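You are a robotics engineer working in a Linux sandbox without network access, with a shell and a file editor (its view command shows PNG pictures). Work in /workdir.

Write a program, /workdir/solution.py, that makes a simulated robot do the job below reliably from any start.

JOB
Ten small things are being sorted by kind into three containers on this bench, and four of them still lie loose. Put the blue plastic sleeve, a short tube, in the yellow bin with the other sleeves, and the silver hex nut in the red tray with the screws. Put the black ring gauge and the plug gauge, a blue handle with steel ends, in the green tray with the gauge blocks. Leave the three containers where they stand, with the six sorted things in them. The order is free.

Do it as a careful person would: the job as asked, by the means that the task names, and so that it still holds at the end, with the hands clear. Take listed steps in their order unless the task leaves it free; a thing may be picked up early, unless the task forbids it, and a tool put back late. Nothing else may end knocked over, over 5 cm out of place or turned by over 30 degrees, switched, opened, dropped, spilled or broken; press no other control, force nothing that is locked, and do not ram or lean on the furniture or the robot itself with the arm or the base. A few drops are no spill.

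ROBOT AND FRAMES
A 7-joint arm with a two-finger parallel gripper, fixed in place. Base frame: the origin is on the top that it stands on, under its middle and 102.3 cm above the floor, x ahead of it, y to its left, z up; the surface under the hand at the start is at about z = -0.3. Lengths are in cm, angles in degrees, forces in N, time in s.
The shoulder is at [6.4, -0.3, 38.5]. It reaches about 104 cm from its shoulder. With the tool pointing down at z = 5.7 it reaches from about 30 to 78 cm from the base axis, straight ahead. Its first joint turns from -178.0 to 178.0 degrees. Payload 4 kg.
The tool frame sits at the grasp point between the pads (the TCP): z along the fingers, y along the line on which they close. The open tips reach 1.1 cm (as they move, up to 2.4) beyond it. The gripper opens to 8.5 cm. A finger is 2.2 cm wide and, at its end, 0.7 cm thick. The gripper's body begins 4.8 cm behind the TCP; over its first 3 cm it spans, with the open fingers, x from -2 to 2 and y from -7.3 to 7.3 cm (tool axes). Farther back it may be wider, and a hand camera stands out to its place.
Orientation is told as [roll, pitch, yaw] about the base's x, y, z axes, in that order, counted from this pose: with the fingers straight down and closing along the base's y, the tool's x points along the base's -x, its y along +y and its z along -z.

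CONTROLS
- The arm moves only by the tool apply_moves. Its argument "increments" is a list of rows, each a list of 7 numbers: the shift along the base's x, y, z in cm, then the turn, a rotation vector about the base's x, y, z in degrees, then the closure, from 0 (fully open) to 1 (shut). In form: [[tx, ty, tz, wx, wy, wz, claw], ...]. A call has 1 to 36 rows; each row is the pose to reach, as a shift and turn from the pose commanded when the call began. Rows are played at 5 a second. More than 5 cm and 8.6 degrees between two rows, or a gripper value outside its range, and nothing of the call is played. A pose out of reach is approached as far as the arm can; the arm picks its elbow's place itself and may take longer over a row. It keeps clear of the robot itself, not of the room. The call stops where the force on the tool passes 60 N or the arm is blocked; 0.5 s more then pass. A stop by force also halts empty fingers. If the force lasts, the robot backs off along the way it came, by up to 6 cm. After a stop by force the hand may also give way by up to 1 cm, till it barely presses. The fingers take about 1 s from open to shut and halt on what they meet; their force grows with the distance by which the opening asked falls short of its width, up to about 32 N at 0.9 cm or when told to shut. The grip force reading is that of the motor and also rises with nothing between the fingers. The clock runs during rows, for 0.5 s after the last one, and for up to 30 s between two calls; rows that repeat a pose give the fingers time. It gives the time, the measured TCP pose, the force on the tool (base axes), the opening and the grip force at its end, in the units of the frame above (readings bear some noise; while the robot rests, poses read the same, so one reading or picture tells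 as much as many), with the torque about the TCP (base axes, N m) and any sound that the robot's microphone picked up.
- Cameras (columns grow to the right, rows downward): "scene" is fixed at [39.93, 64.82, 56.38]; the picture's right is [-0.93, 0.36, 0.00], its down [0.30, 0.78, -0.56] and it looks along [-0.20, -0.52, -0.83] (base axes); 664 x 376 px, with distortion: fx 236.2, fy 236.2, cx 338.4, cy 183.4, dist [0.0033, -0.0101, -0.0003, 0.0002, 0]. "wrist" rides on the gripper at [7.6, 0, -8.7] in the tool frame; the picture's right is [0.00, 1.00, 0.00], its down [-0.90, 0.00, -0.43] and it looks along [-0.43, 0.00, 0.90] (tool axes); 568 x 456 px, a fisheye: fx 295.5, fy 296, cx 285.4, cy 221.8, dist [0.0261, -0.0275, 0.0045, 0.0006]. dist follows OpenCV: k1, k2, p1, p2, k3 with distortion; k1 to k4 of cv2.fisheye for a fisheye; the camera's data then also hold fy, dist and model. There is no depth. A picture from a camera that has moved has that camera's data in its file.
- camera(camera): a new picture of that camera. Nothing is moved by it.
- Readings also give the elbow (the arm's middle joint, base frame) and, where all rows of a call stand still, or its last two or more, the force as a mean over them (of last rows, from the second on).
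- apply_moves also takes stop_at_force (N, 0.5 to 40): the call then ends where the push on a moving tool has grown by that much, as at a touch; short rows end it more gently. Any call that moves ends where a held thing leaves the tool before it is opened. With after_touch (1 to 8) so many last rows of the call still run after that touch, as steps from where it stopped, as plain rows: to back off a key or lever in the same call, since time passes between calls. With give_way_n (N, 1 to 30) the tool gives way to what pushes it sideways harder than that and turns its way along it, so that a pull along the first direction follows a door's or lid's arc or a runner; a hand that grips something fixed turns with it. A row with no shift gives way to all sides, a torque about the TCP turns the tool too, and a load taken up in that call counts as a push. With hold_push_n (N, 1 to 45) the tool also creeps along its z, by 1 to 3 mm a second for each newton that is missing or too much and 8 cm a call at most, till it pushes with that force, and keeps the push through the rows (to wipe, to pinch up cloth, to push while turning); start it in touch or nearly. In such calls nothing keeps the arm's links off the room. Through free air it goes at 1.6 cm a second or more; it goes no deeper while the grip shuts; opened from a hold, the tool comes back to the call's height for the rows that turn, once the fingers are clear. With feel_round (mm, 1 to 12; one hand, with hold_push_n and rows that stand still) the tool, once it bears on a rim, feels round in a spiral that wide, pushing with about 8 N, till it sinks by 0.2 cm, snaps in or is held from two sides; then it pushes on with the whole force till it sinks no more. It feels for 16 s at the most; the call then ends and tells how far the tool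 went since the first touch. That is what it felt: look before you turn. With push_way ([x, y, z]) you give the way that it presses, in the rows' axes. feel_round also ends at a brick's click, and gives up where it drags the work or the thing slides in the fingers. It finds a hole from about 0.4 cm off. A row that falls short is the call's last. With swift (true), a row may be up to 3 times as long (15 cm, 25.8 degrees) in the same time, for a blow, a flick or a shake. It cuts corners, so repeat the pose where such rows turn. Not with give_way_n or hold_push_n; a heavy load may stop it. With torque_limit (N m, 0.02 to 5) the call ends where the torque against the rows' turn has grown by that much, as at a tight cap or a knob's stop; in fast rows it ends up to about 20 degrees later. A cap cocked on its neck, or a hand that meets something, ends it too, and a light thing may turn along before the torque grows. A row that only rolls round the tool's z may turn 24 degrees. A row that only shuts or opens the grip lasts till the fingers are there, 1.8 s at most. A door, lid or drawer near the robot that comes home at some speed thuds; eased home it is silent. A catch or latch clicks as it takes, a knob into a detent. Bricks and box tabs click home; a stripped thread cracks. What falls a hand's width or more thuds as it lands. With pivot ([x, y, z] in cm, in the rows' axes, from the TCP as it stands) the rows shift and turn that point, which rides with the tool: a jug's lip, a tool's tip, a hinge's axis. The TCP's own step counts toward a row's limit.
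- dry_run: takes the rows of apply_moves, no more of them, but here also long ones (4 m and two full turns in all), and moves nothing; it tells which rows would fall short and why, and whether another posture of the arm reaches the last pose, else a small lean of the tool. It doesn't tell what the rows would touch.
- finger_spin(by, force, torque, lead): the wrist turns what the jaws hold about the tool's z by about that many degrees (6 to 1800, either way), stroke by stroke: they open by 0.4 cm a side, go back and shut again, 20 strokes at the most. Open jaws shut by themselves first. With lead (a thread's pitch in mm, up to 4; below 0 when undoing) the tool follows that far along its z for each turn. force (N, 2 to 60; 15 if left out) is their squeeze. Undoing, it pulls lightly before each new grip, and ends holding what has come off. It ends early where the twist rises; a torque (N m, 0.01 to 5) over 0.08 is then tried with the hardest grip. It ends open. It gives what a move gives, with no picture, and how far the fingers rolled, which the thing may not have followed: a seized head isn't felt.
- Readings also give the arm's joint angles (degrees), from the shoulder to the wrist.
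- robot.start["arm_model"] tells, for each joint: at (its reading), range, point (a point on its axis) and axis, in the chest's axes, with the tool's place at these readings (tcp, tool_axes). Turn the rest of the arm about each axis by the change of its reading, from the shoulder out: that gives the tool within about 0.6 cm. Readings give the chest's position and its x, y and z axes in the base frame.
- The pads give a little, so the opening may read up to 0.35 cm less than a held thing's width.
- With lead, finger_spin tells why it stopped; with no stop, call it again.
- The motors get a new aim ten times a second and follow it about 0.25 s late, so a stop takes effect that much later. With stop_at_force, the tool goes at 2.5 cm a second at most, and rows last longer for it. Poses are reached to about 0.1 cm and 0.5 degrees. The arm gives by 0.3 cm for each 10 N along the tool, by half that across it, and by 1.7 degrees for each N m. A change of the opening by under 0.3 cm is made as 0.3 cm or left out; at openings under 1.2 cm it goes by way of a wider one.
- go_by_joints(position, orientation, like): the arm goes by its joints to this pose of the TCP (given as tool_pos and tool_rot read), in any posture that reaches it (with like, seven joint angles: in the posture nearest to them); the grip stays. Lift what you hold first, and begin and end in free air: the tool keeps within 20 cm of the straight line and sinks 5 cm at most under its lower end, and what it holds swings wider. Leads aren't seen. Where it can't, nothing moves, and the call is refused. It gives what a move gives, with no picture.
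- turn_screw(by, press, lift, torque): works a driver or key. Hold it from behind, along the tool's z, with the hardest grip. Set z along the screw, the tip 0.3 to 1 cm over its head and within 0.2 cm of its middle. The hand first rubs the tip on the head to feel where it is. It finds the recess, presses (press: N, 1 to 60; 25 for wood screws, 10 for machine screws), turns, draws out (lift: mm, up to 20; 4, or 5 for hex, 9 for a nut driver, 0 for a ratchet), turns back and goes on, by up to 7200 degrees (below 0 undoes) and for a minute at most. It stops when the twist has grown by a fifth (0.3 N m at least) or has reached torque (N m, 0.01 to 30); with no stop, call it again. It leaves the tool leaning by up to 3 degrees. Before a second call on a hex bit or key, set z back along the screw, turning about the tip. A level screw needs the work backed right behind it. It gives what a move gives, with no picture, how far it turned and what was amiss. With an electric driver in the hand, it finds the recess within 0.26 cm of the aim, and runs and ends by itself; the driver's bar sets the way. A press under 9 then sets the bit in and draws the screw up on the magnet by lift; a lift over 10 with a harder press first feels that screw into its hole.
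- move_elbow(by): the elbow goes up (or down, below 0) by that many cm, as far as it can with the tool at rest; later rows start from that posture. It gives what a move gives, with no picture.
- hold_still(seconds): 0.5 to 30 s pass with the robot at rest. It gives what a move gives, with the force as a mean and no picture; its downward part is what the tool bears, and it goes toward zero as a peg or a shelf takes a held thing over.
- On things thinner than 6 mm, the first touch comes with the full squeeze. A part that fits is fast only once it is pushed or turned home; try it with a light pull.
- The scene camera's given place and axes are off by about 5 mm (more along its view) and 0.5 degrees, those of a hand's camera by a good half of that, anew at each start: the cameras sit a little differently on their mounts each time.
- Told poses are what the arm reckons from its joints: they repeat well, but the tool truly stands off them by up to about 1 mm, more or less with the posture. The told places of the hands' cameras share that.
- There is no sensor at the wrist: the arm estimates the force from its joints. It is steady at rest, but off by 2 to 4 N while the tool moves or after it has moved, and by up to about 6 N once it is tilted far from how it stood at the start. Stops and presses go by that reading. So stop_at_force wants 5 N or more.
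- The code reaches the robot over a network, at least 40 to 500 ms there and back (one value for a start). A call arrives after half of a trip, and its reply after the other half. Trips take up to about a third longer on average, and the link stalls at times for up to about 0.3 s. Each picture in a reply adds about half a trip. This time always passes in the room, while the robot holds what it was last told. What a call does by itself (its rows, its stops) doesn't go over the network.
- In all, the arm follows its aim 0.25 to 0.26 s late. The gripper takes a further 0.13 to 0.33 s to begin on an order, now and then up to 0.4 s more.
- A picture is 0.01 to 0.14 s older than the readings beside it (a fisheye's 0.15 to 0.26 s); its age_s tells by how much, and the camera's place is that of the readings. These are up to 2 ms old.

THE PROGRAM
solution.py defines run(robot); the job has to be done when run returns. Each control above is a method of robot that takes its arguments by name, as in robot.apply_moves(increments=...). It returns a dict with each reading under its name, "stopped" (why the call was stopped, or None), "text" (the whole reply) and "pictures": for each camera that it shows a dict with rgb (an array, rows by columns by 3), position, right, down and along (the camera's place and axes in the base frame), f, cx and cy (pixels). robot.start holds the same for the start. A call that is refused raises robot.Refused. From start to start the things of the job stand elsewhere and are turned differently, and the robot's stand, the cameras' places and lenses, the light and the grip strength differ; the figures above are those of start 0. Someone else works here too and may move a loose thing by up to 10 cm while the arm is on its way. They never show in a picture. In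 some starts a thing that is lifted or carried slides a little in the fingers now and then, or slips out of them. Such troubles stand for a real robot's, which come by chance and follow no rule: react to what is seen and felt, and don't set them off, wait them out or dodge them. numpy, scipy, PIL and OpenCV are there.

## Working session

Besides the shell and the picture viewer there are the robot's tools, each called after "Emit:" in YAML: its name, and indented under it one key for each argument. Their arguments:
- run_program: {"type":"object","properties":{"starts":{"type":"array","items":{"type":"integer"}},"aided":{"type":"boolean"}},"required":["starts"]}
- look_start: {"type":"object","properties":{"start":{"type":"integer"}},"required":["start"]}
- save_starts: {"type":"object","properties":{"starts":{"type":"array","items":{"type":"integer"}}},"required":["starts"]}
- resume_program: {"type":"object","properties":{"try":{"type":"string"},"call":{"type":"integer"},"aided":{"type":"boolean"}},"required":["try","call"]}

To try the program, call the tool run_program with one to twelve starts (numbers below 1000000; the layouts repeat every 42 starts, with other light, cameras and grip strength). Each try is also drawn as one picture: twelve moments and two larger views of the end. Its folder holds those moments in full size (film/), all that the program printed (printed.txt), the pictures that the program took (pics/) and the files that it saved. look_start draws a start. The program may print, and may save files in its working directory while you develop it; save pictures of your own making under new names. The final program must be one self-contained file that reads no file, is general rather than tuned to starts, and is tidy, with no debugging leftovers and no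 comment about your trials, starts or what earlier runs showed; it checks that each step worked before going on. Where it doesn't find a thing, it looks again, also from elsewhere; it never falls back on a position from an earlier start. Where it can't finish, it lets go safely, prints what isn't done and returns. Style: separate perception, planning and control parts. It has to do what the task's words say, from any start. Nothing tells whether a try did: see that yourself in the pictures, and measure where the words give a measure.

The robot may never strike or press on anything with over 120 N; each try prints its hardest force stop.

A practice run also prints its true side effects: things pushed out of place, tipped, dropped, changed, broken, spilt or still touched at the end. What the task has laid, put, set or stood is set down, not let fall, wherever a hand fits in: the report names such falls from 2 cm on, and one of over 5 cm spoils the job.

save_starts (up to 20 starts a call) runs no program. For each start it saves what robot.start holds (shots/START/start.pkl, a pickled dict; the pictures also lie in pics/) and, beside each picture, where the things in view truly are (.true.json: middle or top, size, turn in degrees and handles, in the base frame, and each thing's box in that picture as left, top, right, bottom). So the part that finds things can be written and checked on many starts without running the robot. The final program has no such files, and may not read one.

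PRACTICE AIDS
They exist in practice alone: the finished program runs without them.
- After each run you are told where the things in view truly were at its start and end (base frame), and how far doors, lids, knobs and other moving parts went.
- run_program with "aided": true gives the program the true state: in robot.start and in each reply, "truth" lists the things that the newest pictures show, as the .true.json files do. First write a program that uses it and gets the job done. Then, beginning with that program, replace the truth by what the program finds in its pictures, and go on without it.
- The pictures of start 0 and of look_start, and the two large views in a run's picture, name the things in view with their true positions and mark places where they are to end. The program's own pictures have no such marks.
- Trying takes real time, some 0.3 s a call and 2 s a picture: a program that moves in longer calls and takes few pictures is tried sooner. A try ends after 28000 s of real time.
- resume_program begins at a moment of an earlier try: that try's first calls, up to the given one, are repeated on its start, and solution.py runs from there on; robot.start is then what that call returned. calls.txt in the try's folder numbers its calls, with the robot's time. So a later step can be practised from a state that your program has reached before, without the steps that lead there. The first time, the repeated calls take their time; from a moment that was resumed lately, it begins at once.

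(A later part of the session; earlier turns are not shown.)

```bash
cd /workdir/dev && cat p2_planning.py
```

```text
# =============================================================================
# Planning
# =============================================================================

DOWN = np.diag([1.0, -1.0, -1.0])  # fingers down, the hand camera toward +x
SAFE_HEIGHT = 34.0  # a TCP this high clears all that stands on the bench


def tightness(clearance, wanted, least):
    """The cost of having less than the wanted clearance; endless below the least."""
    return np.where(clearance < least, np.inf, np.maximum(1 - clearance / wanted, 0) ** 2)


def cheapest(known_cost, further_cost, batch=150):
    """The index and cost of the best candidate; further_cost is asked only while it can matter."""
    order = np.argsort(known_cost)
    order = order[np.isfinite(known_cost[order])]
    best, best_cost = None, np.inf
    for first in range(0, len(order), batch):
        some = order[first:first + batch]
        if known_cost[some[0]] >= best_cost:
            break
        cost = known_cost[some] + further_cost(some)
        if cost.min() < best_cost:
            best, best_cost = some[cost.argmin()], cost.min()
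    return best, best_cost


class Kinematics:
    """The arm as shoulder, elbow and wrist, with the elbow at its highest."""

    NEAREST_WRIST = 25.0
    MOST_SPIN = 150 * DEG
    ELBOW_SWAY = 6.0  # how far the elbow is let drift from its highest place

    def __init__(self, start):
        model = start["arm_model"]
        points = np.array(model["point"])
        self.shoulder = np.array(start["chest position"]) + [*points[0, :2], points[1, 2]]
        self.upper_arm = np.linalg.norm(points[3] - points[1])
        self.forearm = np.linalg.norm(points[5] - points[3])
        self.hand = np.linalg.norm(np.array(model["tcp"]) - points[5])

    def bearing(self, positions):
        offset = positions - self.shoulder
        return np.arctan2(offset[..., 1], offset[..., 0])

    def wrist(self, positions, axes):
        return positions - self.hand * axes[..., 2]

    def elbow(self, wrist):
        span = np.linalg.norm(wrist - self.shoulder, axis=-1, keepdims=True)
        line = (wrist - self.shoulder) / span
        over = UP - line * line[..., 2:]
        over /= np.linalg.norm(over, axis=-1, keepdims=True) + 1e-9
        cos = (self.upper_arm ** 2 + span ** 2 - self.forearm ** 2) / (2 * self.upper_arm * span)
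        cos = np.clip(cos, -1, 1)
        return self.shoulder + self.upper_arm * (cos * line + np.sqrt(1 - cos ** 2) * over)

    def link_points(self, positions, axes):
        """Points along the outer upper arm and the forearm, with the elbow swayed to either side."""
        wrist = self.wrist(positions, axes)
        sway = turn("z", self.bearing(wrist))[:, :, 1] * self.ELBOW_SWAY
        points = []
        for elbow in self.elbow(wrist) + np.multiply.outer([-1, 1], sway):
            points += [self.shoulder + share * (elbow - self.shoulder) for share in np.linspace(0.55, 0.9, 4)]
            points += [elbow + share * (wrist - elbow) for share in np.linspace(0, 1, 8)]
        return np.stack(points, axis=1)

    def to_states(self, positions, axes):
        """Poses as position, lean (two angles) and spin, counted in the arm's own upright plane."""
        local = turn("z", -self.bearing(positions)) @ axes
        hinge = np.cross(-UP, local[..., 2])
        sine = np.linalg.norm(hinge, axis=-1, keepdims=True)
        lean = hinge / (sine + 1e-9) * np.arctan2(sine, -local[..., 2:, 2])
        spun = DOWN @ Rotation.from_rotvec(-lean).as_matrix() @ local
        spin = np.arctan2(spun[..., 1, :1], spun[..., 0, :1])
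        return np.concatenate([positions, lean[..., :2], spin], axis=-1)

    def to_poses(self, states):
        positions = states[..., :3]
        lean = Rotation.from_rotvec(states[..., 3:] * [1, 1, 0]).as_matrix()
        return Pose(positions, turn("z", self.bearing(positions)) @ lean @ DOWN @ turn("z", states[..., 5]))

    def spare_reach(self, positions, axes):
        """By how much the wrist stays within the outer and the inner limit of its reach."""
        offset = self.wrist(positions, axes) - self.shoulder
        outer = self.upper_arm + self.forearm - np.linalg.norm(offset, axis=-1)
        return outer, np.linalg.norm(offset[..., :2], axis=-1) - self.NEAREST_WRIST

    def wrist_angles(self, positions, axes):
        """How far the forearm rolls, the wrist bends and the hand rolls."""
        wrist = self.wrist(positions, axes)
        forearm, hinge = (wrist - self.elbow(wrist)) / self.forearm, -turn("z", self.bearing(wrist))[..., 1]
        local = np.stack([np.cross(hinge, forearm), hinge, forearm], axis=-2) @ axes
        forearm_roll = np.arctan2(local[..., 1, 2], local[..., 0, 2])
        hand_roll = np.arctan2(local[..., 2, 1], -local[..., 2, 0]) + forearm_roll - wrap(forearm_roll, np.pi)
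        return np.abs([wrap(forearm_roll, np.pi), np.arccos(np.clip(local[..., 2, 2], -1, 1)), wrap(hand_roll)])

    def strain(self, positions, axes):
        """The cost of poses near the arm's limits; endless beyond them."""
        outer, inner = self.spare_reach(positions, axes)
        forearm_roll, bend, hand_roll = self.wrist_angles(positions, axes)
        spin = np.abs(self.to_states(positions, axes)[..., 5])
        cost = tightness(outer, 2.5, 0.2) + 0.5 * tightness(inner, 2.5, 0.3)
        cost += 0.6 * (np.maximum(spin, hand_roll) / self.MOST_SPIN) ** 3 + 0.15 * forearm_roll ** 2
        cost += 2 * tightness(np.pi - hand_roll, 40 * DEG, 0)
        cost += 0.4 * (bend < 10 * DEG)  # a straight wrist makes the elbow swing
        return np.where((spin > self.MOST_SPIN) | (bend > 108 * DEG), np.inf, cost)


@dataclass
class Grasp:
    part: Part           # the part as it lies once the fingers have shut on it
    pose: Pose           # where the fingers shut
    way_out: np.ndarray  # the line on which the hand comes and goes
    width: float         # of the part between the pads
    opening: float       # on the way in
    tip_height: float    # of the tips over what the part rests on
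    firm: bool           # whether it is good for carrying, not just for sliding
    cost: float

    def pose_at(self, opening):
        """The grasp's pose, drawn back as far as wider fingers need to keep off the floor."""
        position, axes = self.pose
        sunk = self.part.foot[2] + self.tip_height - (position[2] - tip_drop(axes, opening))
        return self.raised(max(sunk, 0))

    def raised(self, height):
        return Pose(self.pose.position + self.way_out * height / self.way_out[2], self.pose.axes)

    def shifted(self, by):
        return replace(self, part=replace(self.part, foot=self.part.foot + by),
                       pose=Pose(self.pose.position + by, self.pose.axes))

    def load(self):
        """The held part as spheres in the tool frame."""
        spheres = self.part.spheres()
        spheres[:, :3] = (spheres[:, :3] - self.pose.position) @ self.pose.axes
        return spheres


@dataclass
class Placement:
    part: Part      # the part as it will lie
    pose: Pose      # where the fingers open
    rise: float     # how far over that pose the way down begins
    opening: float  # on the way out
    cost: float

    def hover(self):
        return Pose(self.pose.position + UP * self.rise, self.pose.axes)


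class Planner:
    """Chooses views, grasps, placements and paths among the things of a scene."""

    APPROACH = 5.0      # the height from which the hand comes down on a part
    LIFT = 3.0          # the height to which it first takes the part up
    LINK_RADIUS = 6.0
    LAST_GAP = 0.4      # the play around a part before the fingers grip it
    RELEASE_GAP = 1.1   # the play with which they leave it

    def __init__(self, kinematics, scene, camera_mount):
        self.kinematics = kinematics
        self.scene = scene
        self.camera_mount = camera_mount

    def gaps(self, positions, axes, opening, ignore=None, load=None):
        """The gaps that the hand, its load and the arm leave: a row for each obstacle, a column for each pose."""
        solids = STAND + self.scene.solids(ignore)
        body = body_spheres(opening)
        spheres = np.vstack([body, finger_spheres(opening)] + ([] if load is None else [load]))
        points = place_points(spheres, positions, axes)
        gaps = [(distances - spheres[:, 3]).min(axis=1) for distances in distances_to_each(solids, points)]
        tall, links = [solid for solid in solids if solid.top > 6], self.kinematics.link_points(positions, axes)
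        gaps += [distances.min(axis=1) - self.LINK_RADIUS for distances in distances_to_each(tall, links)]
        # The bench's height is better known than any outline, so a gap to it counts double.
        over_bench = (points[:, :len(body), 2] - body[:, 3]).min(axis=1) - self.scene.bench_z
        return np.array(gaps + [2 * over_bench])

    def clearance(self, positions, axes, opening, ignore=None, load=None):
        return self.gaps(positions, axes, opening, ignore, load).min(axis=0)

    # ---- views ----

    def view(self, target, distance, lowest, unlike=(), best_slant=0.0):
        """A pose from which the hand camera looks down on a point, away from earlier camera places."""
        slant, side, spin, aim, farther = combinations(
            np.arange(0, 61, 10) * DEG, np.arange(0, 360, 45) * DEG, np.arange(-90, 91, 30) * DEG,
            np.array([-5, 5, 15, 25]) * DEG, [0, 4, 8, 14, 22])
        ray = (turn("z", side) @ turn("y", -slant) @ turn("z", -side)) @ DOWN @ turn("z", spin)
        axes = turn("z", self.kinematics.bearing(target)) @ ray @ turn("y", aim)
        sight = ray[:, :, 2] @ turn("z", self.kinematics.bearing(target)).T
        cameras = target - sight * (distance + farther)[:, None]
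        positions = cameras - axes @ self.camera_mount
        cost = (self.kinematics.strain(positions, axes) + ((slant - best_slant) / (30 * DEG)) ** 2 + farther / 12
                + 0.3 * np.abs(spin) + np.abs(aim - 12 * DEG))
        for camera in unlike:
            cost += 4 * tightness(np.linalg.norm(cameras - camera, axis=1), 0.4 * distance, 0)
        cost[positions[:, 2] < lowest] = np.inf
        screens = STAND + self.scene.clutter + [wall for box in self.scene.containers.values() for wall in box.walls()]

        def further_cost(some):
            blocked = sight_blocked(cameras[some, None], np.tile(target + 2 * AROUND, (len(some), 1, 1)), screens, 1.0)
            gap = self.clearance(positions[some], axes[some], FULL_OPENING)
            return 2 * blocked.sum(axis=1) + 4 * tightness(gap, 5.0, 2.5)

        best, _ = cheapest(cost, further_cost)
        return None if best is None else Pose(positions[best], axes[best])

    def survey_target(self, hand, looks):
        """The next point to look at from high up and the best slant for it; no point once all is seen."""
        scene = self.scene
        work = [thing.foot for thing in (*scene.containers.values(), *scene.parts.values())]
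        wanted = [(container.foot, 0.0) for container in scene.containers.values()]
        wanted += [(seen.part.foot, 0.0) for seen in scene.best_sightings.values() if seen.pixel_size > 0.175]
        for solid in scene.clutter:
            middle = np.array([solid.x, solid.y, 8.0])
            if any(np.linalg.norm(middle - place) < 25 for place in work):
                wanted.append((middle, 35 * DEG))
        wanted = [one for one in wanted if all(np.linalg.norm(one[0] - aim) > 5 for aim, _ in looks)]
        if wanted:
            return min(wanted, key=lambda one: np.linalg.norm(one[0] - hand))
        return self.search_spot(None, looks) if len(work) < len(CONTAINERS) + len(PARTS) else None, 0.0

    def search_spot(self, last_place, looks):
        """The likeliest patch of the bench that earlier looks (aim, picture) haven't shown."""
        grid = level_grid(UP * (self.scene.bench_z + 1), WORK_RADIUS, WORK_RADIUS, 3.0)
        spots = grid.reshape(-1, 3)
        beyond = np.maximum(self.scene.beyond_known_bench(spots), 0)
        chance = np.exp(-beyond / 8 - (0 if last_place is None else np.linalg.norm(spots - last_place, axis=1) / 20))
        chance *= (beyond < 35) & (distance_to_solids(STAND + self.scene.solids(), spots) > 1.5)
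        chance *= np.abs(self.kinematics.bearing(spots)) < 140 * DEG
        for aim, picture in looks:
            some = np.flatnonzero(chance)
            shown = self.scene.in_plain_view(picture, spots[some]) & (picture.pixel_size(spots[some]) < Scene.SHARP)
            chance[some] *= np.where(shown | (np.linalg.norm(spots[some] - aim, axis=1) < 9), 0.01, 1)
        patches = ndimage.gaussian_filter(chance.reshape(grid.shape[:2]), 3).ravel() * chance
        return spots[patches.argmax()]

    # ---- grasps ----

    @staticmethod
    def grasp_options(part):
        """Columns of heading, pitch, roll, twist, shift and rise.

        The hand pitches about the line on which it closes and rolls about the level line across
        that. A lying part may be met at a twist, which the shutting fingers take out, and at a
        shift from its middle. One that leans on a rim may be taken higher up, to clear the rim.
        """
        pitches = np.arange(-80, 81, 10 if part.perch else 5)
        if not part.lying:
            angles, shifts = (np.arange(0, 360, 10), pitches, [-10, 0, 10], [0]), [0]
        elif part.name == "plug gauge":
            angles = ([0, 180], pitches, np.arange(-30, 31, 10), np.arange(-35, 36, 7))
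            shifts = [-2.4, -1.0, 0, 1.0, 2.4]
        else:
            angles, shifts = ([0, 90, 180, 270], pitches, [-20, -10, 0, 10, 20], [-20, -10, 0, 10, 20]), [0]
        *angles, shift, rise = combinations(*angles, shifts, [-0.4, 0.3, 0.8] if part.perch else [0])
        return (*(angle * DEG for angle in angles), shift, rise)

    def grasps(self, part, failed=(), firm_only=True):
        """Yields the best grasp of a part for each slant of the hand, cheapest first."""
        heading, pitch, roll, twist, shift, rise = self.grasp_options(part)
        rolled = turn("z", part.yaw + heading + twist) @ turn("x", roll)
        axes = rolled @ turn("y", pitch) @ DOWN
        way_out = (rolled @ turn("y", pitch * np.abs(pitch) / (100 * DEG)))[:, :, 2]
        width, span = self.width_and_span(part, heading, pitch, twist)
        slim = part.name == "plug gauge"
        tip_height = np.where(slim & (roll != 0), 0.1, max(0.2, part.height - 3.0)) + rise
        drop = np.maximum(tip_drop(axes, width), tip_drop(axes, width + self.LAST_GAP))
        spot = part.middle + np.outer(shift, turn("z", part.yaw)[:, 0])
        positions = self.centre_pads(part, spot, rolled, axes, part.foot[2] + tip_height + drop)
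        firm = (np.maximum(np.abs(roll), np.abs(twist)) < 25 * DEG) & (np.abs(shift) + np.abs(roll) / (20 * DEG) < 1.6)

        cost = (self.kinematics.strain(positions, axes) + (pitch / (45 * DEG)) ** 2 + (twist / (18 * DEG)) ** 2
                + np.abs(roll) / ((20 if part.lying else 6) * DEG) + np.abs(shift) / 2 + 3 * np.maximum(rise, 0))
< truncated lines 279-307 >
...p(queue)
            if (pitch[index], roll[index], width[index]) in slants:
                continue
            if opening is None:
                extra, opening = fit(index)
                heapq.heappush(queue, (max(total, cost[index] + extra), index, opening))
                continue
            slants.add((pitch[index], roll[index], width[index]))
            yaw = part.yaw + twist[index]
            foot = spot[index] - shift[index] * turn("z", yaw)[:, 0] - UP * part.height / 2
            DBG['g', round(total, 6)] = np.round([heading[index] / DEG, pitch[index] / DEG, roll[index] / DEG, twist[index] / DEG, shift[index], opening, total], 1).tolist()  #DBG
            yield Grasp(replace(part, foot=foot, yaw=yaw), Pose(positions[index], axes[index]), way_out[index],
                        width[index], opening, tip_height[index], firm[index], total)

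    @staticmethod
    def width_and_span(part, heading, pitch, twist):
        """The part's width between the pads, and the opening that just passes over it."""
        by_ends = part.lying & (np.abs(np.sin(heading)) > 0.5)
        width = np.where(by_ends, part.kind.length, part.kind.diameter)
        covered = 2.2 + 2.6 * np.abs(np.sin(pitch))
        return width, width / np.cos(twist) + covered * np.abs(np.tan(twist))

    @staticmethod
    def centre_pads(part, spots, rolled, axes, heights):
        """TCP positions at given heights that centre the pads' overlap with the part on its spots."""
        positions = spots + rolled[:, :, 2] * ((heights - spots[:, 2]) / rolled[:, 2, 2])[:, None]
        tip = tip_reach(part.kind.diameter)
        pad = np.column_stack(combinations(np.linspace(-1, 1, 7) * PAD_HALF_WIDTH, [0],
                                           np.linspace(tip - PAD_LENGTH, tip, 12)))
        points = place_points(pad, positions, axes)
        overlap = points[..., 2] < part.foot[2] + part.height
        along = np.einsum("npk,nk->np", points - spots[:, None], rolled[:, :, 0])
        middle = (along * overlap).sum(axis=1) / np.maximum(overlap.sum(axis=1), 1)
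        return positions - rolled[:, :, 0] * middle[:, None]

    def next_part(self, names):
        """The first of the named parts, unless one that lies close by it is easier to take."""
        parts = self.scene.parts
        if names[0] not in parts:
            return names[0]
        close = [name for name in names if name in parts and np.linalg.norm(parts[name].foot - parts[names[0]].foot) < 11]
        return min(close, key=lambda name: next((grasp.cost for grasp in self.grasps(parts[name])), np.inf))

    # ---- placements ----

    @staticmethod
    def ways_to_rest(grasp):
        """Yields a grasp as it is and, for a part that has fallen over, turned to stand it up; with costs."""
        part, (position, axes) = grasp.part, grasp.pose
        fallen = part.lying and part.name != "plug gauge"
        yield grasp, 3.0 * fallen
        if fallen and grasp.width == part.kind.diameter:
            for sense in (-1, 1):
                tumble = Rotation.from_rotvec(turn("z", part.yaw)[:, 1] * sense * np.pi / 2).as_matrix()
                upright = replace(part, lying=False)
                pose = Pose(upright.middle + tumble @ (position - part.middle), tumble @ axes)
                sunk = part.foot[2] + 0.1 + tip_drop(pose.axes, grasp.width) - pose.position[2]
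                if pose.axes[2, 2] < -0.5 and sunk < 0.9:
                    yield replace(grasp, part=upright, pose=Pose(pose.position + UP * max(sunk, 0), pose.axes)), 0.0

    def placement(self, grasp, container):
        """The best way to set a grasped part down on a free patch of a container's floor, or None."""
        kind, part = container.kind, grasp.part
        x, y, swing = combinations(np.arange(-10, 11), np.arange(-6, 7), np.arange(0, 360, 10) * DEG)
        feet = container.to_base(np.column_stack([x, y, np.full(len(x), kind.floor)]))
        positions, axes = self.carried_to(grasp, feet, swing)
        load = grasp.load()
        points = place_points(load, positions, axes)
        to_walls = (container.depth_inside(points) - load[:, 3]).min(axis=1)
        others = container.contents + self.scene.part_solids(part.name)
        to_others = (distance_to_solids(others, points) - load[:, 3]).min(axis=1)
        cost = (self.kinematics.strain(positions, axes) + 4 * tightness(to_walls, 2.0, 0.4)
                + 5 * tightness(to_others, 2.5, 0.3))
        cost += 0.3 * (12 - np.hypot(x, y)) if self.scene.more_to_come(part) else 0.02 * np.hypot(x, y)
        opening = min(grasp.width + self.RELEASE_GAP, FULL_OPENING)
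        rise = kind.height - kind.floor + 2.0
        shifts = np.outer(np.linspace(0, 1, 4) ** 1.5 * rise, UP)
        best, total = cheapest(cost, lambda some: 6 * tightness(np.minimum.reduce(
            [self.clearance(positions[some] + shift, axes[some], opening, part.name) for shift in shifts]), 2.0, 0.1))
        if best is None:
            return None
        return Placement(replace(part, foot=feet[best], yaw=part.yaw + swing[best]),
                         Pose(positions[best], axes[best]), rise, opening, total)

    @staticmethod
    def carried_to(grasp, feet, swing):
        """The hand's poses with its part on other spots, swung about the upright."""
        swung = turn("z", swing)
        return Pose(feet + swung @ (grasp.pose.position - grasp.part.foot), swung @ grasp.pose.axes)

    def transfer(self, part, container, failed=()):
        """The grasp and the placement that are best together, or None."""
        best, best_cost = None, np.inf
        for grasp in itertools.islice(self.grasps(part, failed), 24):
            if grasp.cost + 0.5 > best_cost:
                break
            for resting, extra in self.ways_to_rest(grasp):
                placement = self.placement(resting, container) if grasp.cost + extra < best_cost else None
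                if placement and grasp.cost + extra + placement.cost < best_cost:
                    best, best_cost = (grasp, placement), grasp.cost + extra + placement.cost
        return best

    def relocation(self, part, failed=()):
        """A grasp and a placement that slide an awkward part to where it is easier to take, or None."""
        distance, way, swing = combinations([0, 2, 4, 6, 9, 12], np.arange(0, 360, 20) * DEG,
                                            np.arange(-60, 61, 15) * DEG)
        moves = turn("z", way)[:, :, 0] * distance[:, None]
        ease = self.awkwardness(part, part.foot + moves, swing)
        gain = self.awkwardness(part, part.foot[None], np.zeros(1))[0] - ease
        ease += distance / 30 + np.abs(swing) / 4
        ease[(gain < 0.3) | (self.scene.beyond_known_bench(part.foot + moves) > 2)] = np.inf
        best, best_cost = None, np.inf
        for grasp in itertools.islice(self.grasps(part, failed, firm_only=False), 8):
            load = grasp.load()
            least = min(self.clearance(*self.carried_to(grasp, part.foot[None], np.zeros(1)),
                                       grasp.width, part.name, load)[0] - 0.1, 0.5)

            def sweep_cost(some):
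                on_the_way = [self.carried_to(grasp, part.foot + share * moves[some], share * swing[some])
                              for share in np.linspace(0.125, 1, 8)]
                return np.maximum.reduce([
                    self.kinematics.strain(*poses)
                    + 3 * tightness(self.clearance(*poses, grasp.width, part.name, load), 1.5, least)
                    for poses in on_the_way])

            index, cost = cheapest(ease, sweep_cost, batch=60)
            if grasp.cost + cost < best_cost:
                foot, best_cost = part.foot + moves[index], grasp.cost + cost
                best = grasp, Placement(replace(part, foot=foot, yaw=grasp.part.yaw + swing[index]),
                                        self.carried_to(grasp, foot, swing[index]), self.LIFT,
                                        grasp.width + self.LAST_GAP, cost)
        return best

    def awkwardness(self, part, feet, swing):
        """How hard a part would be to take on other spots, for lack of reach or of room."""
        offset = (feet - self.kinematics.shoulder)[:, :2]
        distance = np.linalg.norm(offset, axis=1)
        crosswise = np.abs(np.sin(part.yaw + swing - self.kinematics.bearing(feet))) * part.lying
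        handy = self.kinematics.upper_arm + self.kinematics.forearm + (0 if part.name == "sleeve" else 10)
        room = distance_to_solids(STAND + self.scene.solids(part.name), feet[:, None] + np.outer([1, 6, 12], UP))
        return (np.maximum(distance + 12 * crosswise - handy, 0) / 3 + np.maximum(22 - distance, 0) / 5
                + 3 * tightness(room - part.radius, np.array([4, 8, 9]), -np.inf).sum(axis=1))

    def bare_spot(self, earlier):
        """A pose for touching the bench with shut fingers, well away from all things and earlier spots."""
        spots = level_grid(UP * self.scene.bench_z, WORK_RADIUS, WORK_RADIUS, 2.0).reshape(-1, 3)
        spots = spots[self.scene.beyond_known_bench(spots) < -3]
        room = distance_to_solids(STAND + self.scene.blocks(), spots)
        for spot in earlier:
            room = np.minimum(room, np.linalg.norm((spots - spot)[:, :2], axis=1) / 2)
        positions, axes = self.kinematics.to_poses(np.column_stack([spots + UP * tip_reach(0), np.zeros_like(spots)]))
        best, _ = cheapest(self.kinematics.strain(positions, axes) + 3 * tightness(room, 7.0, 2.5),
                           lambda some: tightness(self.clearance(positions[some], axes[some], 0), 5.0, 1.0))
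        return None if best is None else Pose(positions[best], axes[best])

    # ---- paths ----

    def way_back(self, pose, opening):
        """A pose a little up or back from another, whichever leaves more room."""
        positions = pose.position + np.linspace(UP, -pose.axes[:, 2], 4) * 4.0
        axes = np.repeat(pose.axes[None], len(positions), axis=0)
        room = np.minimum(self.clearance(positions, axes, opening), 2.0)
        return Pose(positions[(room + np.minimum(np.minimum(*self.kinematics.spare_reach(positions, axes)), 0)).argmax()],
                    pose.axes)

    def outstretched_pose(self):
        """A pose high over the containers with the hand nearly in line with the forearm."""
        bearing = self.kinematics.bearing(np.mean([solid[:2] + (0,) for solid in self.scene.solids()], axis=0))
        position = self.kinematics.shoulder + turn("z", bearing) @ [76.0, 0.0, 8.0]
        return self.kinematics.to_poses(np.array([*position, 0.0, -55 * DEG, 0.0]))

    def path(self, start, goal, opening, held=None):
        """Poses in small steps that lead clear of everything, or None."""
        first, last = self.kinematics.to_states(*start), self.kinematics.to_states(*goal)
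        ignore, load = (held.part.name, held.load()) if held else (None, None)
        routes = list(self.routes(first, last))

        def gaps_at(positions, axes):
            gaps = self.gaps(positions, axes, opening, ignore, load)
            if not held:
                return gaps
            over_bench = place_points(load, positions, axes)[..., 2] - load[:, 3] - self.scene.bench_z
            return np.vstack([gaps, over_bench.min(axis=1)])

        end_gaps = gaps_at(*self.kinematics.to_poses(np.array([first, last])))

        def hazard(corners):
            positions, axes = self.kinematics.to_poses(self.in_steps(corners))
            spare = np.minimum(*self.kinematics.spare_reach(positions, axes))
            if spare.min() < min(0.1, spare[0] - 0.01):
                return np.inf
            # Near its ends, a route need not keep farther from an obstacle than the ends do.
            from_ends = np.linalg.norm(positions[:, None] - positions[[0, -1]], axis=2)
            wanted = np.minimum((end_gaps[:, None] + 0.15 * from_ends).min(axis=2), 2.0 if held else 3.0)
            gaps = gaps_at(positions, axes)
            if np.any(gaps < np.minimum(wanted - 0.3, 0.4)):
                return np.inf
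            return 80 * np.maximum(wanted - gaps, 0).max() ** 2 + (self.exposure(positions, held.part) if held else 0)

        effort = np.array([self.effort(corners, held) for corners in routes])
        best, _ = cheapest(effort, lambda some: np.array([hazard(routes[index]) for index in some]), batch=1)
        return None if best is None else self.kinematics.to_poses(self.in_steps(routes[best]))

    def straight_path(self, start, goal):
        ends = np.array([self.kinematics.to_states(*start), self.kinematics.to_states(*goal)])
        return self.kinematics.to_poses(self.in_steps(ends))

    @staticmethod
    def routes(first, last):
        """Yields the corner states of routes: straight, or up, across and down, also by a detour."""
        def at(state, height):
            return np.array([*state[:2], height, *state[3:]])

        yield np.array([first, last])
        across = np.cross(UP, last[:3] - first[:3])
        across /= np.linalg.norm(across) + 1e-9
        lowest = max(first[2], last[2])
        heights = lowest + np.array([0, 1.5, 4, 8, 14, 22, 33])
        for height in heights[heights < max(lowest, SAFE_HEIGHT) + 12]:
            yield np.array([first, at(first, height), at(last, height), last])
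            for aside, share, turned in itertools.product((0, -7, 7, -15, 15, -25, 25), (0.2, 0.45, 0.65, 0.8),
                                                          (0, 0.5, 1)):
                via = first + np.repeat([share, turned], 3) * (last - first)
                via[:3] += aside * across
                for rise_from in (at(first, height), at(via, first[2])):
                    yield np.array([first, rise_from, at(via, height), at(last, height), last])

    @staticmethod
    def step_counts(corners):
        legs = np.diff(corners, axis=0)
        return np.maximum(np.linalg.norm(legs[:, :3], axis=1) / 1.4, np.linalg.norm(legs[:, 3:], axis=1) / (3.5 * DEG))

    def in_steps(self, corners):
        legs = [np.linspace(a, b, int(np.ceil(count)) + 1)[1:]
                for a, b, count in zip(corners, corners[1:], self.step_counts(corners))]
        return np.vstack([corners[0], *legs])

    def effort(self, corners, held):
        """A route's length; with a part in hand, weighted by how far the part could fall."""
        heights = (corners[1:, 2] + corners[:-1, 2]) / 2 - corners[:, 2].min()
        return self.step_counts(corners) @ (1 + heights * (0.4 if held else 0))

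    def exposure(self, positions, part):
        """The cost of carrying a part over the wrong containers or past the bench's edge."""
        cost = 3.0 * np.sum(self.scene.beyond_known_bench(positions) > 2)
        for container in self.scene.containers.values():
            if container.name != part.kind.home:
                cost += 0.5 * container.kind.height * np.sum(container.depth_inside(positions) > -2)
        return cost
```

```bash
cd /workdir/dev && cat p3_control.py p4_job.py
```

```text
# =============================================================================
# Control
# =============================================================================

ZERO_AXES = np.diag([-1.0, 1.0, -1.0])  # the tool's axes at roll, pitch and yaw 0


class StepFailed(Exception):
    """A step didn't do what it should; the message says how."""


class Arm:
    """Moves the robot and keeps its latest readings."""

    MOST_ROWS = 36
    TOUCH_FORCE = 7.0
    SQUEEZE = 1.4  # how far under a part's width the fingers are asked to shut

    def __init__(self, robot, kinematics):
        self.robot = robot
        self.kinematics = kinematics
        self.reading = robot.start
        self.opening = FULL_OPENING  # as last asked

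    @property
    def pose(self):
        turned = Rotation.from_euler("xyz", self.reading["tool_rot"], degrees=True).as_matrix()
        return Pose(np.array(self.reading["tool_pos"], float), turned @ ZERO_AXES)

    @property
    def width(self):
        return self.reading["width"]

    @property
    def holds_something(self):
        return self.width > self.opening + 0.4 and self.reading["finger_force"] > 5

    @property
    def wrist_flipped(self):
        return abs(self.reading["joint angles"][4]) > 110 and self.reading["joint angles"][5] < 0

    def spheres(self):
        """The arm and the hand as they stand, as rows of x, y, z and radius."""
        position, axes = self.pose
        hand = hand_spheres(self.width)
        hand[:, :3] = position + hand[:, :3] @ axes.T
        joints = np.array([self.kinematics.shoulder, self.reading["elbow"], self.kinematics.wrist(position, axes)])
        links = np.linspace(joints[:-1], joints[1:], 10).reshape(-1, 3)
        return np.vstack([hand, np.column_stack([links, np.full(len(links), Planner.LINK_RADIUS)])])

    def command(self, control, **arguments):
        try:
            self.reading = control(**arguments)
        except self.robot.Refused as refusal:
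            raise StepFailed(f"a move was refused: {refusal}") from refusal

    def play(self, steps, **options):
        """Runs (pose, opening) steps, one a row. Returns why they were stopped, or None."""
        for first in range(0, len(steps), self.MOST_ROWS):
            origin = self.pose
            rows = []
            for pose, self.opening in steps[first:first + self.MOST_ROWS]:
                turned = Rotation.from_matrix(pose.axes @ origin.axes.T).as_rotvec(degrees=True)
                closure = np.clip(1 - self.opening / FULL_OPENING, 0, 1)
                rows.append([float(value) for value in (*(pose.position - origin.position), *turned, closure)])
            self.command(self.robot.apply_moves, increments=rows, **options)
            dbg_move(self, rows, steps[first:first + self.MOST_ROWS], options)  #DBG
            if self.reading["stopped"]:
                return self.reading["stopped"]
        return None

    def follow(self, path, stride):
        """Runs along finely spaced poses, a stride a row, and more slowly at corners and ends."""
        for positions, axes in self.stretches(path):
            moves = np.diff(positions, axis=0)
            slow = [0, len(moves)] + [k + 1 for k in range(len(moves) - 1)
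                                      if np.linalg.norm(moves[k + 1] - moves[k]) > 0.6]
            steps, last = [], 0
            for k in range(1, len(positions)):
                ahead = min(k + 1, len(moves))
                if (min(abs(k - corner) for corner in slow) <= 1
                        or np.linalg.norm(positions[ahead] - positions[last]) > stride
                        or Rotation.from_matrix(axes[ahead] @ axes[last].T).magnitude() > 8 * DEG):
                    steps.append((Pose(positions[k], axes[k]), self.opening))
                    last = k
            stopped = self.play(steps)
            if stopped:
                raise StepFailed(f"the move was stopped: {stopped}")
            if np.linalg.norm(self.pose.position - positions[-1]) > 1.0:
                raise StepFailed("the arm fell short of its aim")
            self.raise_elbow()

    def stretches(self, path):
        """Cuts a path wherever, low over the bench, the hand has turned enough to make the elbow drift."""
        positions, axes = path
        turns = np.linalg.norm(np.diff(self.kinematics.to_states(positions, axes)[:, [3, 5]], axis=0), axis=1)
        drift = np.cumsum(turns * (self.kinematics.wrist(positions, axes)[1:, 2] < SAFE_HEIGHT + 8))
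        cuts = [0, *(np.flatnonzero(np.diff(drift // (30 * DEG))[:-3]) + 1), len(turns)]
        return [Pose(positions[first:last + 1], axes[first:last + 1]) for first, last in zip(cuts, cuts[1:])]

    def slide(self, goal, stride, guarded=False):
        """A short straight move; a guarded one ends at a touch. Returns why it stopped, or None."""
        start = self.pose.position
        count = max(int(np.ceil(np.linalg.norm(goal.position - start) / stride)), 1)
        steps = [(Pose(position, goal.axes), self.opening)
                 for position in np.linspace(start, goal.position, count + 1)[1:]]
        return self.play(steps, **({"stop_at_force": self.TOUCH_FORCE} if guarded else {}))

    def shift(self, by, stride, guarded=False):
        return self.slide(Pose(self.pose.position + by, self.pose.axes), stride, guarded)

    def set_opening(self, opening):
        if abs(opening - self.opening) > 0.05:
            self.play([(self.pose, opening)] * 2)

    def grip(self, grasp):
        """Shuts the fingers in stages, with the hand following so that their tips keep their height."""
        steps, pose = [], grasp.pose_at(grasp.opening)
        for opening in np.linspace(grasp.opening, grasp.width + Planner.LAST_GAP, 4)[1:]:
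            following = grasp.pose_at(opening)
            if np.linalg.norm(following.position - pose.position) > 0.03:
                steps += [(pose, opening), (following, opening), (following, opening)]
                pose = following
        self.play(steps + [(pose, grasp.width - self.SQUEEZE)] * 3)

    def raise_elbow(self):
        """Brings a drifted elbow back up to where the planner takes it to be."""
        highest = self.kinematics.elbow(self.kinematics.wrist(*self.pose))
        if np.linalg.norm(highest - self.reading["elbow"]) > self.kinematics.ELBOW_SWAY + 1:
            before = self.reading["elbow"]  #DBG
            self.command(self.robot.move_elbow, by=float(highest[2] - self.reading["elbow"][2] + 5))
            log('   elbow', highest.round(1), before, self.reading['elbow'], self.reading['t'], self.reading['joint angles'], self.reading['tool_pos'])  #DBG

    def unwind(self):
        """Rolls the hand on the spot till its last joint is about in the middle of its range."""
        position, axes = self.pose
        rolls = np.linspace(0, self.reading["joint angles"][6] * DEG, 13)[1:]
        stopped = self.play([(Pose(position, axes @ turn("z", roll)), self.opening) for roll in rolls])
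        if stopped:
            raise StepFailed(f"the move was stopped: {stopped}")
        self.raise_elbow()

    def unflip_wrist(self):
        """Takes the plain posture again; the hand has to be in free air, nearly in line with the forearm."""
        like = list(self.reading["joint angles"])
        like[4:] = 0.0, -like[5], 0.0
        self.command(self.robot.go_by_joints, position=list(self.reading["tool_pos"]),
                     orientation=list(self.reading["tool_rot"]), like=like)
        log('   unflip', self.reading['joint angles'])  #DBG


class Cameras:
    """Takes pictures, with the hand camera's place corrected."""

    def __init__(self, robot, arm):
        self.robot, self.arm = robot, arm
        first = Picture(robot.start["pictures"]["wrist"], arm.spheres())
        self.error = hand_camera_error(first, arm.pose, arm.width)
        self.mount = (first.position - arm.pose.position) @ arm.pose.axes + self.error

    def take(self, camera):
        reply = self.robot.camera(camera=camera)
        dbg_picture(self.arm, camera, reply)  #DBG
        data = dict(reply["pictures"][camera])
        if camera == "wrist":
            data["position"] = data["position"] + self.arm.pose.axes @ self.error
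        return Picture(data, self.arm.spheres())


# =============================================================================
# The job
# =============================================================================

class OutOfMeans(StepFailed):
    """A step failed in a way that trying again at once won't mend."""


class Job:
    HIGH_VIEW = 44.0   # the camera's distance for a look around
    CLOSE_VIEW = 24.0  # and for measuring a part
    ROUNDS = 3
    ATTEMPTS = 7
    MOST_LOOKS = 12

    def __init__(self, robot):
        self.kinematics = Kinematics(robot.start)
        self.arm = Arm(robot, self.kinematics)
        self.cameras = Cameras(robot, self.arm)
        self.scene = Scene()
        self.planner = Planner(self.kinematics, self.scene, self.cameras.mount)
        self.held = None          # the grasp with which the hand has a part
        self.failed_grasps = {name: [] for name in PARTS}
        self.undone = list(PARTS)
        DBG['job'] = self  #DBG

    def run(self):
        self.arm.shift(UP * (SAFE_HEIGHT + 4 - self.arm.pose.position[2]), 3.0)
        self.arm.unwind()
        self.survey()
        self.feel_bench()
        dbg_scene(self.scene)  #DBG
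        for _ in range(self.ROUNDS):
            waiting = list(self.undone)
            while waiting:
                name = self.planner.next_part(waiting)
                waiting.remove(name)
                self.sort(name)
            self.inspect()
            if not self.undone:
                return

    # ---- looking ----

    def look(self, target, close=False, unlike=(), slant=0.0):
        distance, lowest = (self.CLOSE_VIEW, self.scene.bench_z + 10) if close else (self.HIGH_VIEW, SAFE_HEIGHT)
        pose = self.planner.view(target, distance, lowest, unlike, slant)
        if pose is None:
            raise StepFailed("there is no view of the place")
        self.go(pose)
        if self.arm.wrist_flipped:
            self.mend_posture()
            self.go(pose)
        self.arm.set_opening(FULL_OPENING)
        DBG['tag'] = 'near' if close else 'high'  #DBG
        return self.cameras.take("wrist")

    def survey(self):
        """Looks over the bench from a safe height, till all things have been seen from nearby."""
        looks = []
        for camera in ("scene", "wrist"):
            self.scene.add_to_survey(self.cameras.take(camera))
        for _ in range(self.MOST_LOOKS + 4):
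            target, slant = self.planner.survey_target(self.arm.pose.position, looks)
            if target is None:
                break
            log('SURVEY', target.round(1), slant)  #DBG
            try:
                self.scene.add_to_survey(self.look(target, slant=slant))
            except StepFailed as trouble:
                print(f"Looking around: {trouble}.")
            looks.append((target, self.scene.survey[-1]))
        missing = [name for name in CONTAINERS if name not in self.scene.containers]
        if missing:
            raise OutOfMeans(f"not found: the {' and the '.join(missing)}")

    def feel_bench(self):
        """Finds the bench's height by touching bare spots till two of them agree."""
        self.arm.set_opening(0)
        spots, heights = [], []
        for _ in range(self.ATTEMPTS):
            spot = self.planner.bare_spot(spots)
            if spot is None:
                break
            position, axes = spot
            spots.append(position)
            self.go(Pose(position + UP * 6, axes))
            touched = (self.arm.slide(Pose(position + UP * 1.5, axes), 0.5, guarded=True)
                       or self.arm.slide(Pose(position - UP * 2.5, axes), 0.15, guarded=True))
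            height = self.arm.pose.position[2] - tip_reach(0)
            log('TOUCH', position.round(1), round(height, 2), bool(touched))  #DBG
            self.arm.slide(Pose(position + UP * 6, axes), 2.0)
            if touched and any(abs(height - earlier) < 0.3 for earlier in heights):
                self.scene.close_survey(np.mean([one for one in (*heights, height) if abs(one - height) < 0.3]))
                return
            heights.append(height)
        raise OutOfMeans("the bench wasn't felt where it should be")

    def locate(self, name):
        """A part as a fresh, close picture shows it; where it isn't seen, looks again from elsewhere."""
        searched, cameras, last_place = [], [], None
        for _ in range(self.MOST_LOOKS):
            sighting = self.scene.best_sightings.get(name)
            if sighting is None:
                if not searched:
                    self.scene.update(self.cameras.take("scene"))
                target = self.planner.search_spot(last_place, searched)
                log('SEARCH', name, target.round(1))  #DBG
                searched.append((target, self.look(target, unlike=cameras)))
                self.scene.update(searched[-1][1])
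                continue
            place = sighting.part.foot
            last_place = place if last_place is None else last_place
            close = sighting.pixel_size <= Scene.SHARP
            log('LOOK', name, place.round(1), close, round(sighting.certainty, 2))  #DBG
            try:
                picture = self.look(sighting.part.middle, close, cameras)
            finally:
                self.scene.forget(name, near=place)
            self.scene.update(picture)
            part = self.scene.parts.get(name)
            if part and close and np.linalg.norm(part.foot - place) < 4.0:
                dbg_part(part)  #DBG
                return part
            cameras.append(picture.position)
        raise OutOfMeans("it wasn't found")

    def inspect(self):
        """Looks over the containers once more and notes which parts aren't in theirs."""
        for name in sorted(CONTAINERS, key=lambda one: np.linalg.norm(self.scene.containers[one].foot - self.arm.pose.position)):
            picture = self.look(self.scene.containers[name].foot)
            self.scene.update(picture)
        parts = self.scene.parts
        self.undone = [name for name in PARTS if name not in parts or not self.scene.is_sorted(parts[name])]
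        log('INSPECT', self.undone)  #DBG

    # ---- moving parts ----

    def sort(self, name):
        """Works at a part till a picture shows it in its container, or the attempts run out."""
        for _ in range(self.ATTEMPTS):
            try:
                part = self.locate(name)
                if self.scene.is_sorted(part):
                    self.undone.remove(name)
                    return
                self.move_part(part)
            except StepFailed as trouble:
                print(f"The {name}: {trouble}.")
                log('FAILED', name, trouble)  #DBG
                self.let_go()
                if isinstance(trouble, OutOfMeans):
                    return

    def move_part(self, part):
        """Carries a part to its container or, where no grasp allows that, slides it to a handier spot."""
        failed = self.failed_grasps[part.name]
        container = self.scene.containers[part.kind.home]
        transfer = self.planner.transfer(part, container, failed)
        plan = transfer or self.planner.relocation(part, failed)
        if plan is None:
            raise OutOfMeans("the hand can't get at it")
        grasp, placement = plan
        log('PLAN', part.name, DBG['g', round(grasp.cost, 6)], 'DRAG' * (not transfer), 'place', round(placement.cost, 2), placement.part.foot.round(1))  #DBG
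        grasp = self.pick(part, grasp)
        if transfer:
            if self.arm.slide(grasp.raised(Planner.LIFT), 1.0) or not self.arm.holds_something:
                raise StepFailed("it didn't come up with the hand")
            dbg_drop(self, grasp, placement, container)  #DBG
            self.go(placement.hover())
            self.set_down(placement, container)
        else:
            self.arm.follow(self.planner.straight_path(self.arm.pose, placement.pose), 1.0)
        self.arm.set_opening(placement.opening)
        self.held = None
        self.scene.expect(placement.part)
        self.arm.slide(placement.hover(), 1.5)

    def pick(self, part, grasp):
        """Comes over a part, checks that it still lies there, and grips it. Returns the grasp as made."""
        tried = self.failed_grasps[part.name]
        tried.append(grasp)
        self.arm.set_opening(grasp.opening)
        self.go(grasp.raised(Planner.APPROACH))
        DBG['tag'] = 'hover'  #DBG
        picture = self.cameras.take("wrist")
        seen = find_again(part, picture)
        if seen is None:
            tried.clear()
            self.scene.expect(part)
            self.scene.update(picture)
            raise StepFailed("it no longer lies where it was seen")
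        # This picture tells best where the part lies between the fingers.
        shift, closing = seen.foot - part.foot, grasp.pose.axes[:, 1] * [1, 1, 0]
        grasp = grasp.shifted((shift + closing * (shift @ closing)) / 2)
        dbg_part(replace(part, foot=part.foot + (shift + closing * (shift @ closing)) / 2))  #DBG
        goal = grasp.pose_at(grasp.opening)
        self.arm.slide(goal, 0.5, guarded=True)
        if np.linalg.norm(self.arm.pose.position - goal.position) > 0.5:
            raise StepFailed("the fingers met something on their way down")
        self.arm.grip(grasp)
        self.held = grasp
        if abs(self.arm.width - grasp.width) > 0.55:
            raise StepFailed(f"the fingers shut to {self.arm.width:.1f} cm, not to its width")
        tried.pop()
        return grasp

    def set_down(self, placement, container):
        """Lowers the held part till the container's floor bears it."""
        position, axes = placement.pose
        if not self.arm.slide(Pose(position + UP * 0.8, axes), 0.5, guarded=True):
            self.arm.slide(Pose(position - UP * 0.8, axes), 0.2, guarded=True)
        if not self.arm.holds_something:
            raise StepFailed("it left the fingers on the way")
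        log('SETDOWN', (self.arm.pose.position - position).round(2))  #DBG
        if self.arm.pose.position[2] - position[2] > min(placement.part.height - 0.3, 2.8):
            container.note_taken(placement.part.foot)
            self.arm.slide(placement.hover(), 1.5)
            raise StepFailed("it met something above the container's floor")

    def let_go(self):
        """After a failed step: sets down what is still held, opens the fingers and draws the hand back."""
        grasp = self.held
        if grasp and self.arm.holds_something and self.arm.pose.position[2] > grasp.pose.position[2] + 0.5:
            try:
                self.go(grasp.raised(Planner.LIFT))
            except StepFailed as trouble:
                print(f"Taking the {grasp.part.name} back: {trouble}.")
            if self.arm.holds_something:
                self.arm.shift(UP * (grasp.pose.position[2] - 1.0 - self.arm.pose.position[2]), 0.3, guarded=True)
        if grasp:
            self.held = None
            self.scene.expect(replace(grasp.part, foot=self.scene.resting_point(self.arm.pose.position)))
            if self.arm.holds_something:
                self.arm.set_opening(min(self.arm.width + Planner.RELEASE_GAP, FULL_OPENING))
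        self.arm.slide(self.planner.way_back(self.arm.pose, self.arm.width), 1.0)

    # ---- moving the hand ----

    def go(self, goal):
        path = self.planner.path(self.arm.pose, goal, self.arm.width, self.held)
        if path is None:
            raise StepFailed("there is no clear way for the hand")
        self.arm.follow(path, 3.0 if self.held else 4.5)

    def mend_posture(self):
        self.go(self.planner.outstretched_pose())
        self.arm.unflip_wrist()


def run(robot):
    job = Job(robot)
    try:
        job.run()
    except StepFailed as trouble:
        print(f"Stopping: {trouble}.")
        with contextlib.suppress(StepFailed):
            job.let_go()
    for name in job.undone:
        print(f"Not done: the {name} isn't in the {PARTS[name].home}.")
    dbg_end()  #DBG
```

```bash
cd /workdir/dev && sed -n 276,312p p2_planning.py; cat dbg.py; cat sh.sh; ls /workdir; ls /workdir/runs 2>/dev/null | tail -12
```

```text
        cost = (self.kinematics.strain(positions, axes) + (pitch / (45 * DEG)) ** 2 + (twist / (18 * DEG)) ** 2
                + np.abs(roll) / ((20 if part.lying else 6) * DEG) + np.abs(shift) / 2 + 3 * np.maximum(rise, 0))
        if part.kind.sides and not part.lying:
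            cost += 0.5 * (wrap(heading, 60 * DEG) / (30 * DEG)) ** 2
        for earlier in failed:
            cost += 1.0 * (np.einsum("nij,ij->n", axes, earlier.pose.axes) > 1 + 2 * np.cos(20 * DEG))
        usable = np.isfinite(cost) & (span < FULL_OPENING - 0.9) & (firm | (not firm_only))

        def fit(index):
            """The further cost and the opening that best balance play and clearance."""
            trials = []
            plays = (1.3, 1.0) if slim and roll[index] else (2.4, 1.7, 1.1, 0.8)
            for play in plays:
                opening = min(span[index] + play, FULL_OPENING)
                lowest = max(tip_drop(axes[index], opening) - drop[index], 0)
                along = np.outer(np.linspace(lowest, self.APPROACH, 6), way_out[index] / way_out[index, 2])
                gap = self.clearance(positions[index] + along, axes[[index] * 6], opening, part.name).min()
                trials.append((6 * tightness(gap, 2.0, 0.1) + 0.9 * (plays[0] - play) ** 2, opening))
                if gap > 2.0 or gap < -1.0:
                    break
            return min(trials)

        queue = []
        for size in np.unique(width[usable]):
            some = np.flatnonzero(usable & (width == size))
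            gaps = self.clearance(positions[some], axes[some], size + self.LAST_GAP, part.name)
            queue += [(total, index, None) for total, index in zip(cost[some] + 6 * tightness(gaps, 2.0, 0.1), some)]
        heapq.heapify(queue)
        slants = set()
        while queue and np.isfinite(queue[0][0]):
            total, index, opening = heapq.heappop(queue)
            if (pitch[index], roll[index], width[index]) in slants:
                continue
            if opening is None:
                extra, opening = fit(index)
                heapq.heappush(queue, (max(total, cost[index] + extra), index, opening))
DBG = {'LOG': [], 'T': {}, 'tag': 'first'}
def log(*a):
    with open('dbg.txt', 'a') as f: print(*a, file=f)
def dbg_move(arm, rows, steps, options):
    r = arm.reading
    extra = [l for l in r['text'].split('\n') if l.split(':')[0] not in ('t','mean force','tool_pos','tool_rot','ft_force','torque','width','finger_force','joint angles','elbow','chest position','chest axes',"joints allow a turn about the tool's z of")]
    log('   mv t=%.1f n=%d' % (r['t'], len(rows)), r['tool_pos'], 'err', np.round(arm.pose.position - steps[-1][0].position, 2), 'F', r['ft_force'], 'w %.2f/%.2f ff %.0f' % (r['width'], arm.opening, r['finger_force']), np.round(r['joint angles']).astype(int).tolist(), 'G' if options else '', extra or '')
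def dbg_picture(arm, cam, r):
    import json
    DBG['LOG'].append(dict(tag=DBG['tag'], cam=cam, truth=r.get('truth') or [], width=arm.width, pos=arm.reading['tool_pos'], rot=arm.reading['tool_rot'], elbow=arm.reading['elbow']))
    json.dump(DBG['LOG'], open('log.json', 'w')); log('   PIC', len(DBG['LOG']) - 1, cam)
def dbg_part(part):
    T = [t for t in DBG['LOG'][-1]['truth'] if t['name'].endswith(part.name)]
    if T:
        t = min(T, key=lambda t: np.linalg.norm(t['centre'] - part.middle)); c = t['centre'] - (part.name == 'plug gauge') * .5 * turn('z', t['yaw'] * DEG)[:, 0]
        log('ERR', part.name, (part.middle - c).round(2), round(wrap(part.yaw / DEG - t['yaw'], 180 if part.lying else 60)) * bool(part.kind.sides or part.lying), part.lying, t['tilt'], 'perch', round(part.perch, 1))
def dbg_scene(sc):
    L = lambda q: '(%.1f %.1f y%.0f %.1fx%.1f)' % (q.x, q.y, wrap(q.yaw, np.pi) / DEG, 2 * q.half_x, 2 * q.half_y)
    T = {t['name']: t for l in DBG['LOG'] for t in l['truth'] if 'centre' in t}
    log('SCENE z', round(sc.bench_z, 2), 'bottles', *map(L, sc.bottles), 'tall', *map(L, sc.tall_things), 'true', [(t['centre'], t['yaw'], t['foot_top_z'][0]) for n, t in T.items() if n == 'spray bottle'])
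    for n, c in sc.containers.items(): log('SCENE', n, c.foot.round(1), round(c.yaw / DEG), *map(L, c.load))
def dbg_end():
    import time, resource
    log('END t', DBG['job'].arm.reading['t'], 'cpu', round(time.process_time()), 'pics', len(DBG['LOG']), 'MB', resource.getrusage(0).ru_maxrss // 1024)


DBG['drop'] = []  # DROPLIST
def dbg_drop(job, grasp, placement, container):
    name = grasp.part.name
    if name not in DBG['drop']: return
    DBG['drop'].remove(name)
    pos, ax = job.planner.path(job.arm.pose, placement.hover(), job.arm.width, grasp)
    mid = place_points(((grasp.part.middle - grasp.pose.position) @ grasp.pose.axes)[None], pos, ax)[:, 0]
    want = np.random.default_rng().uniform(-1, 1) * {'plug gauge': 3, 'ring gauge': 2, 'hex nut': 1, 'sleeve': 1.5}[name] - .3
    k = max(int(np.argmax(container.depth_inside(mid) > want - .7)), 1)
    job.arm.follow(Pose(pos[:k + 1], ax[:k + 1]), 3.0)
    log('FAILED TESTDROP', name, container.depth_inside(mid[k]).round(1))
    job.arm.set_opening(min(grasp.width + 2, 8.5))
    raise StepFailed('test drop')


# usage: sh sh.sh RUN FROM TO
grep -v -E "match|saw|  box" ../runs/$1/dbg.txt | sed -n "/$2/,/$3/p" | sed -E 's/err \[[^]]*\] //; s/the commanded pose is now the measured one//; s/the force on the tool changed by as much as was asked/touch/' | cut -c1-170
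dev
pics
runs
shots
solution.py
start0
011_start65
011_start67
011_start68
011_start69
011_start70
011_start71
012_start61
012_start84
012_start86
012_start87
012_start96
012_start97
```

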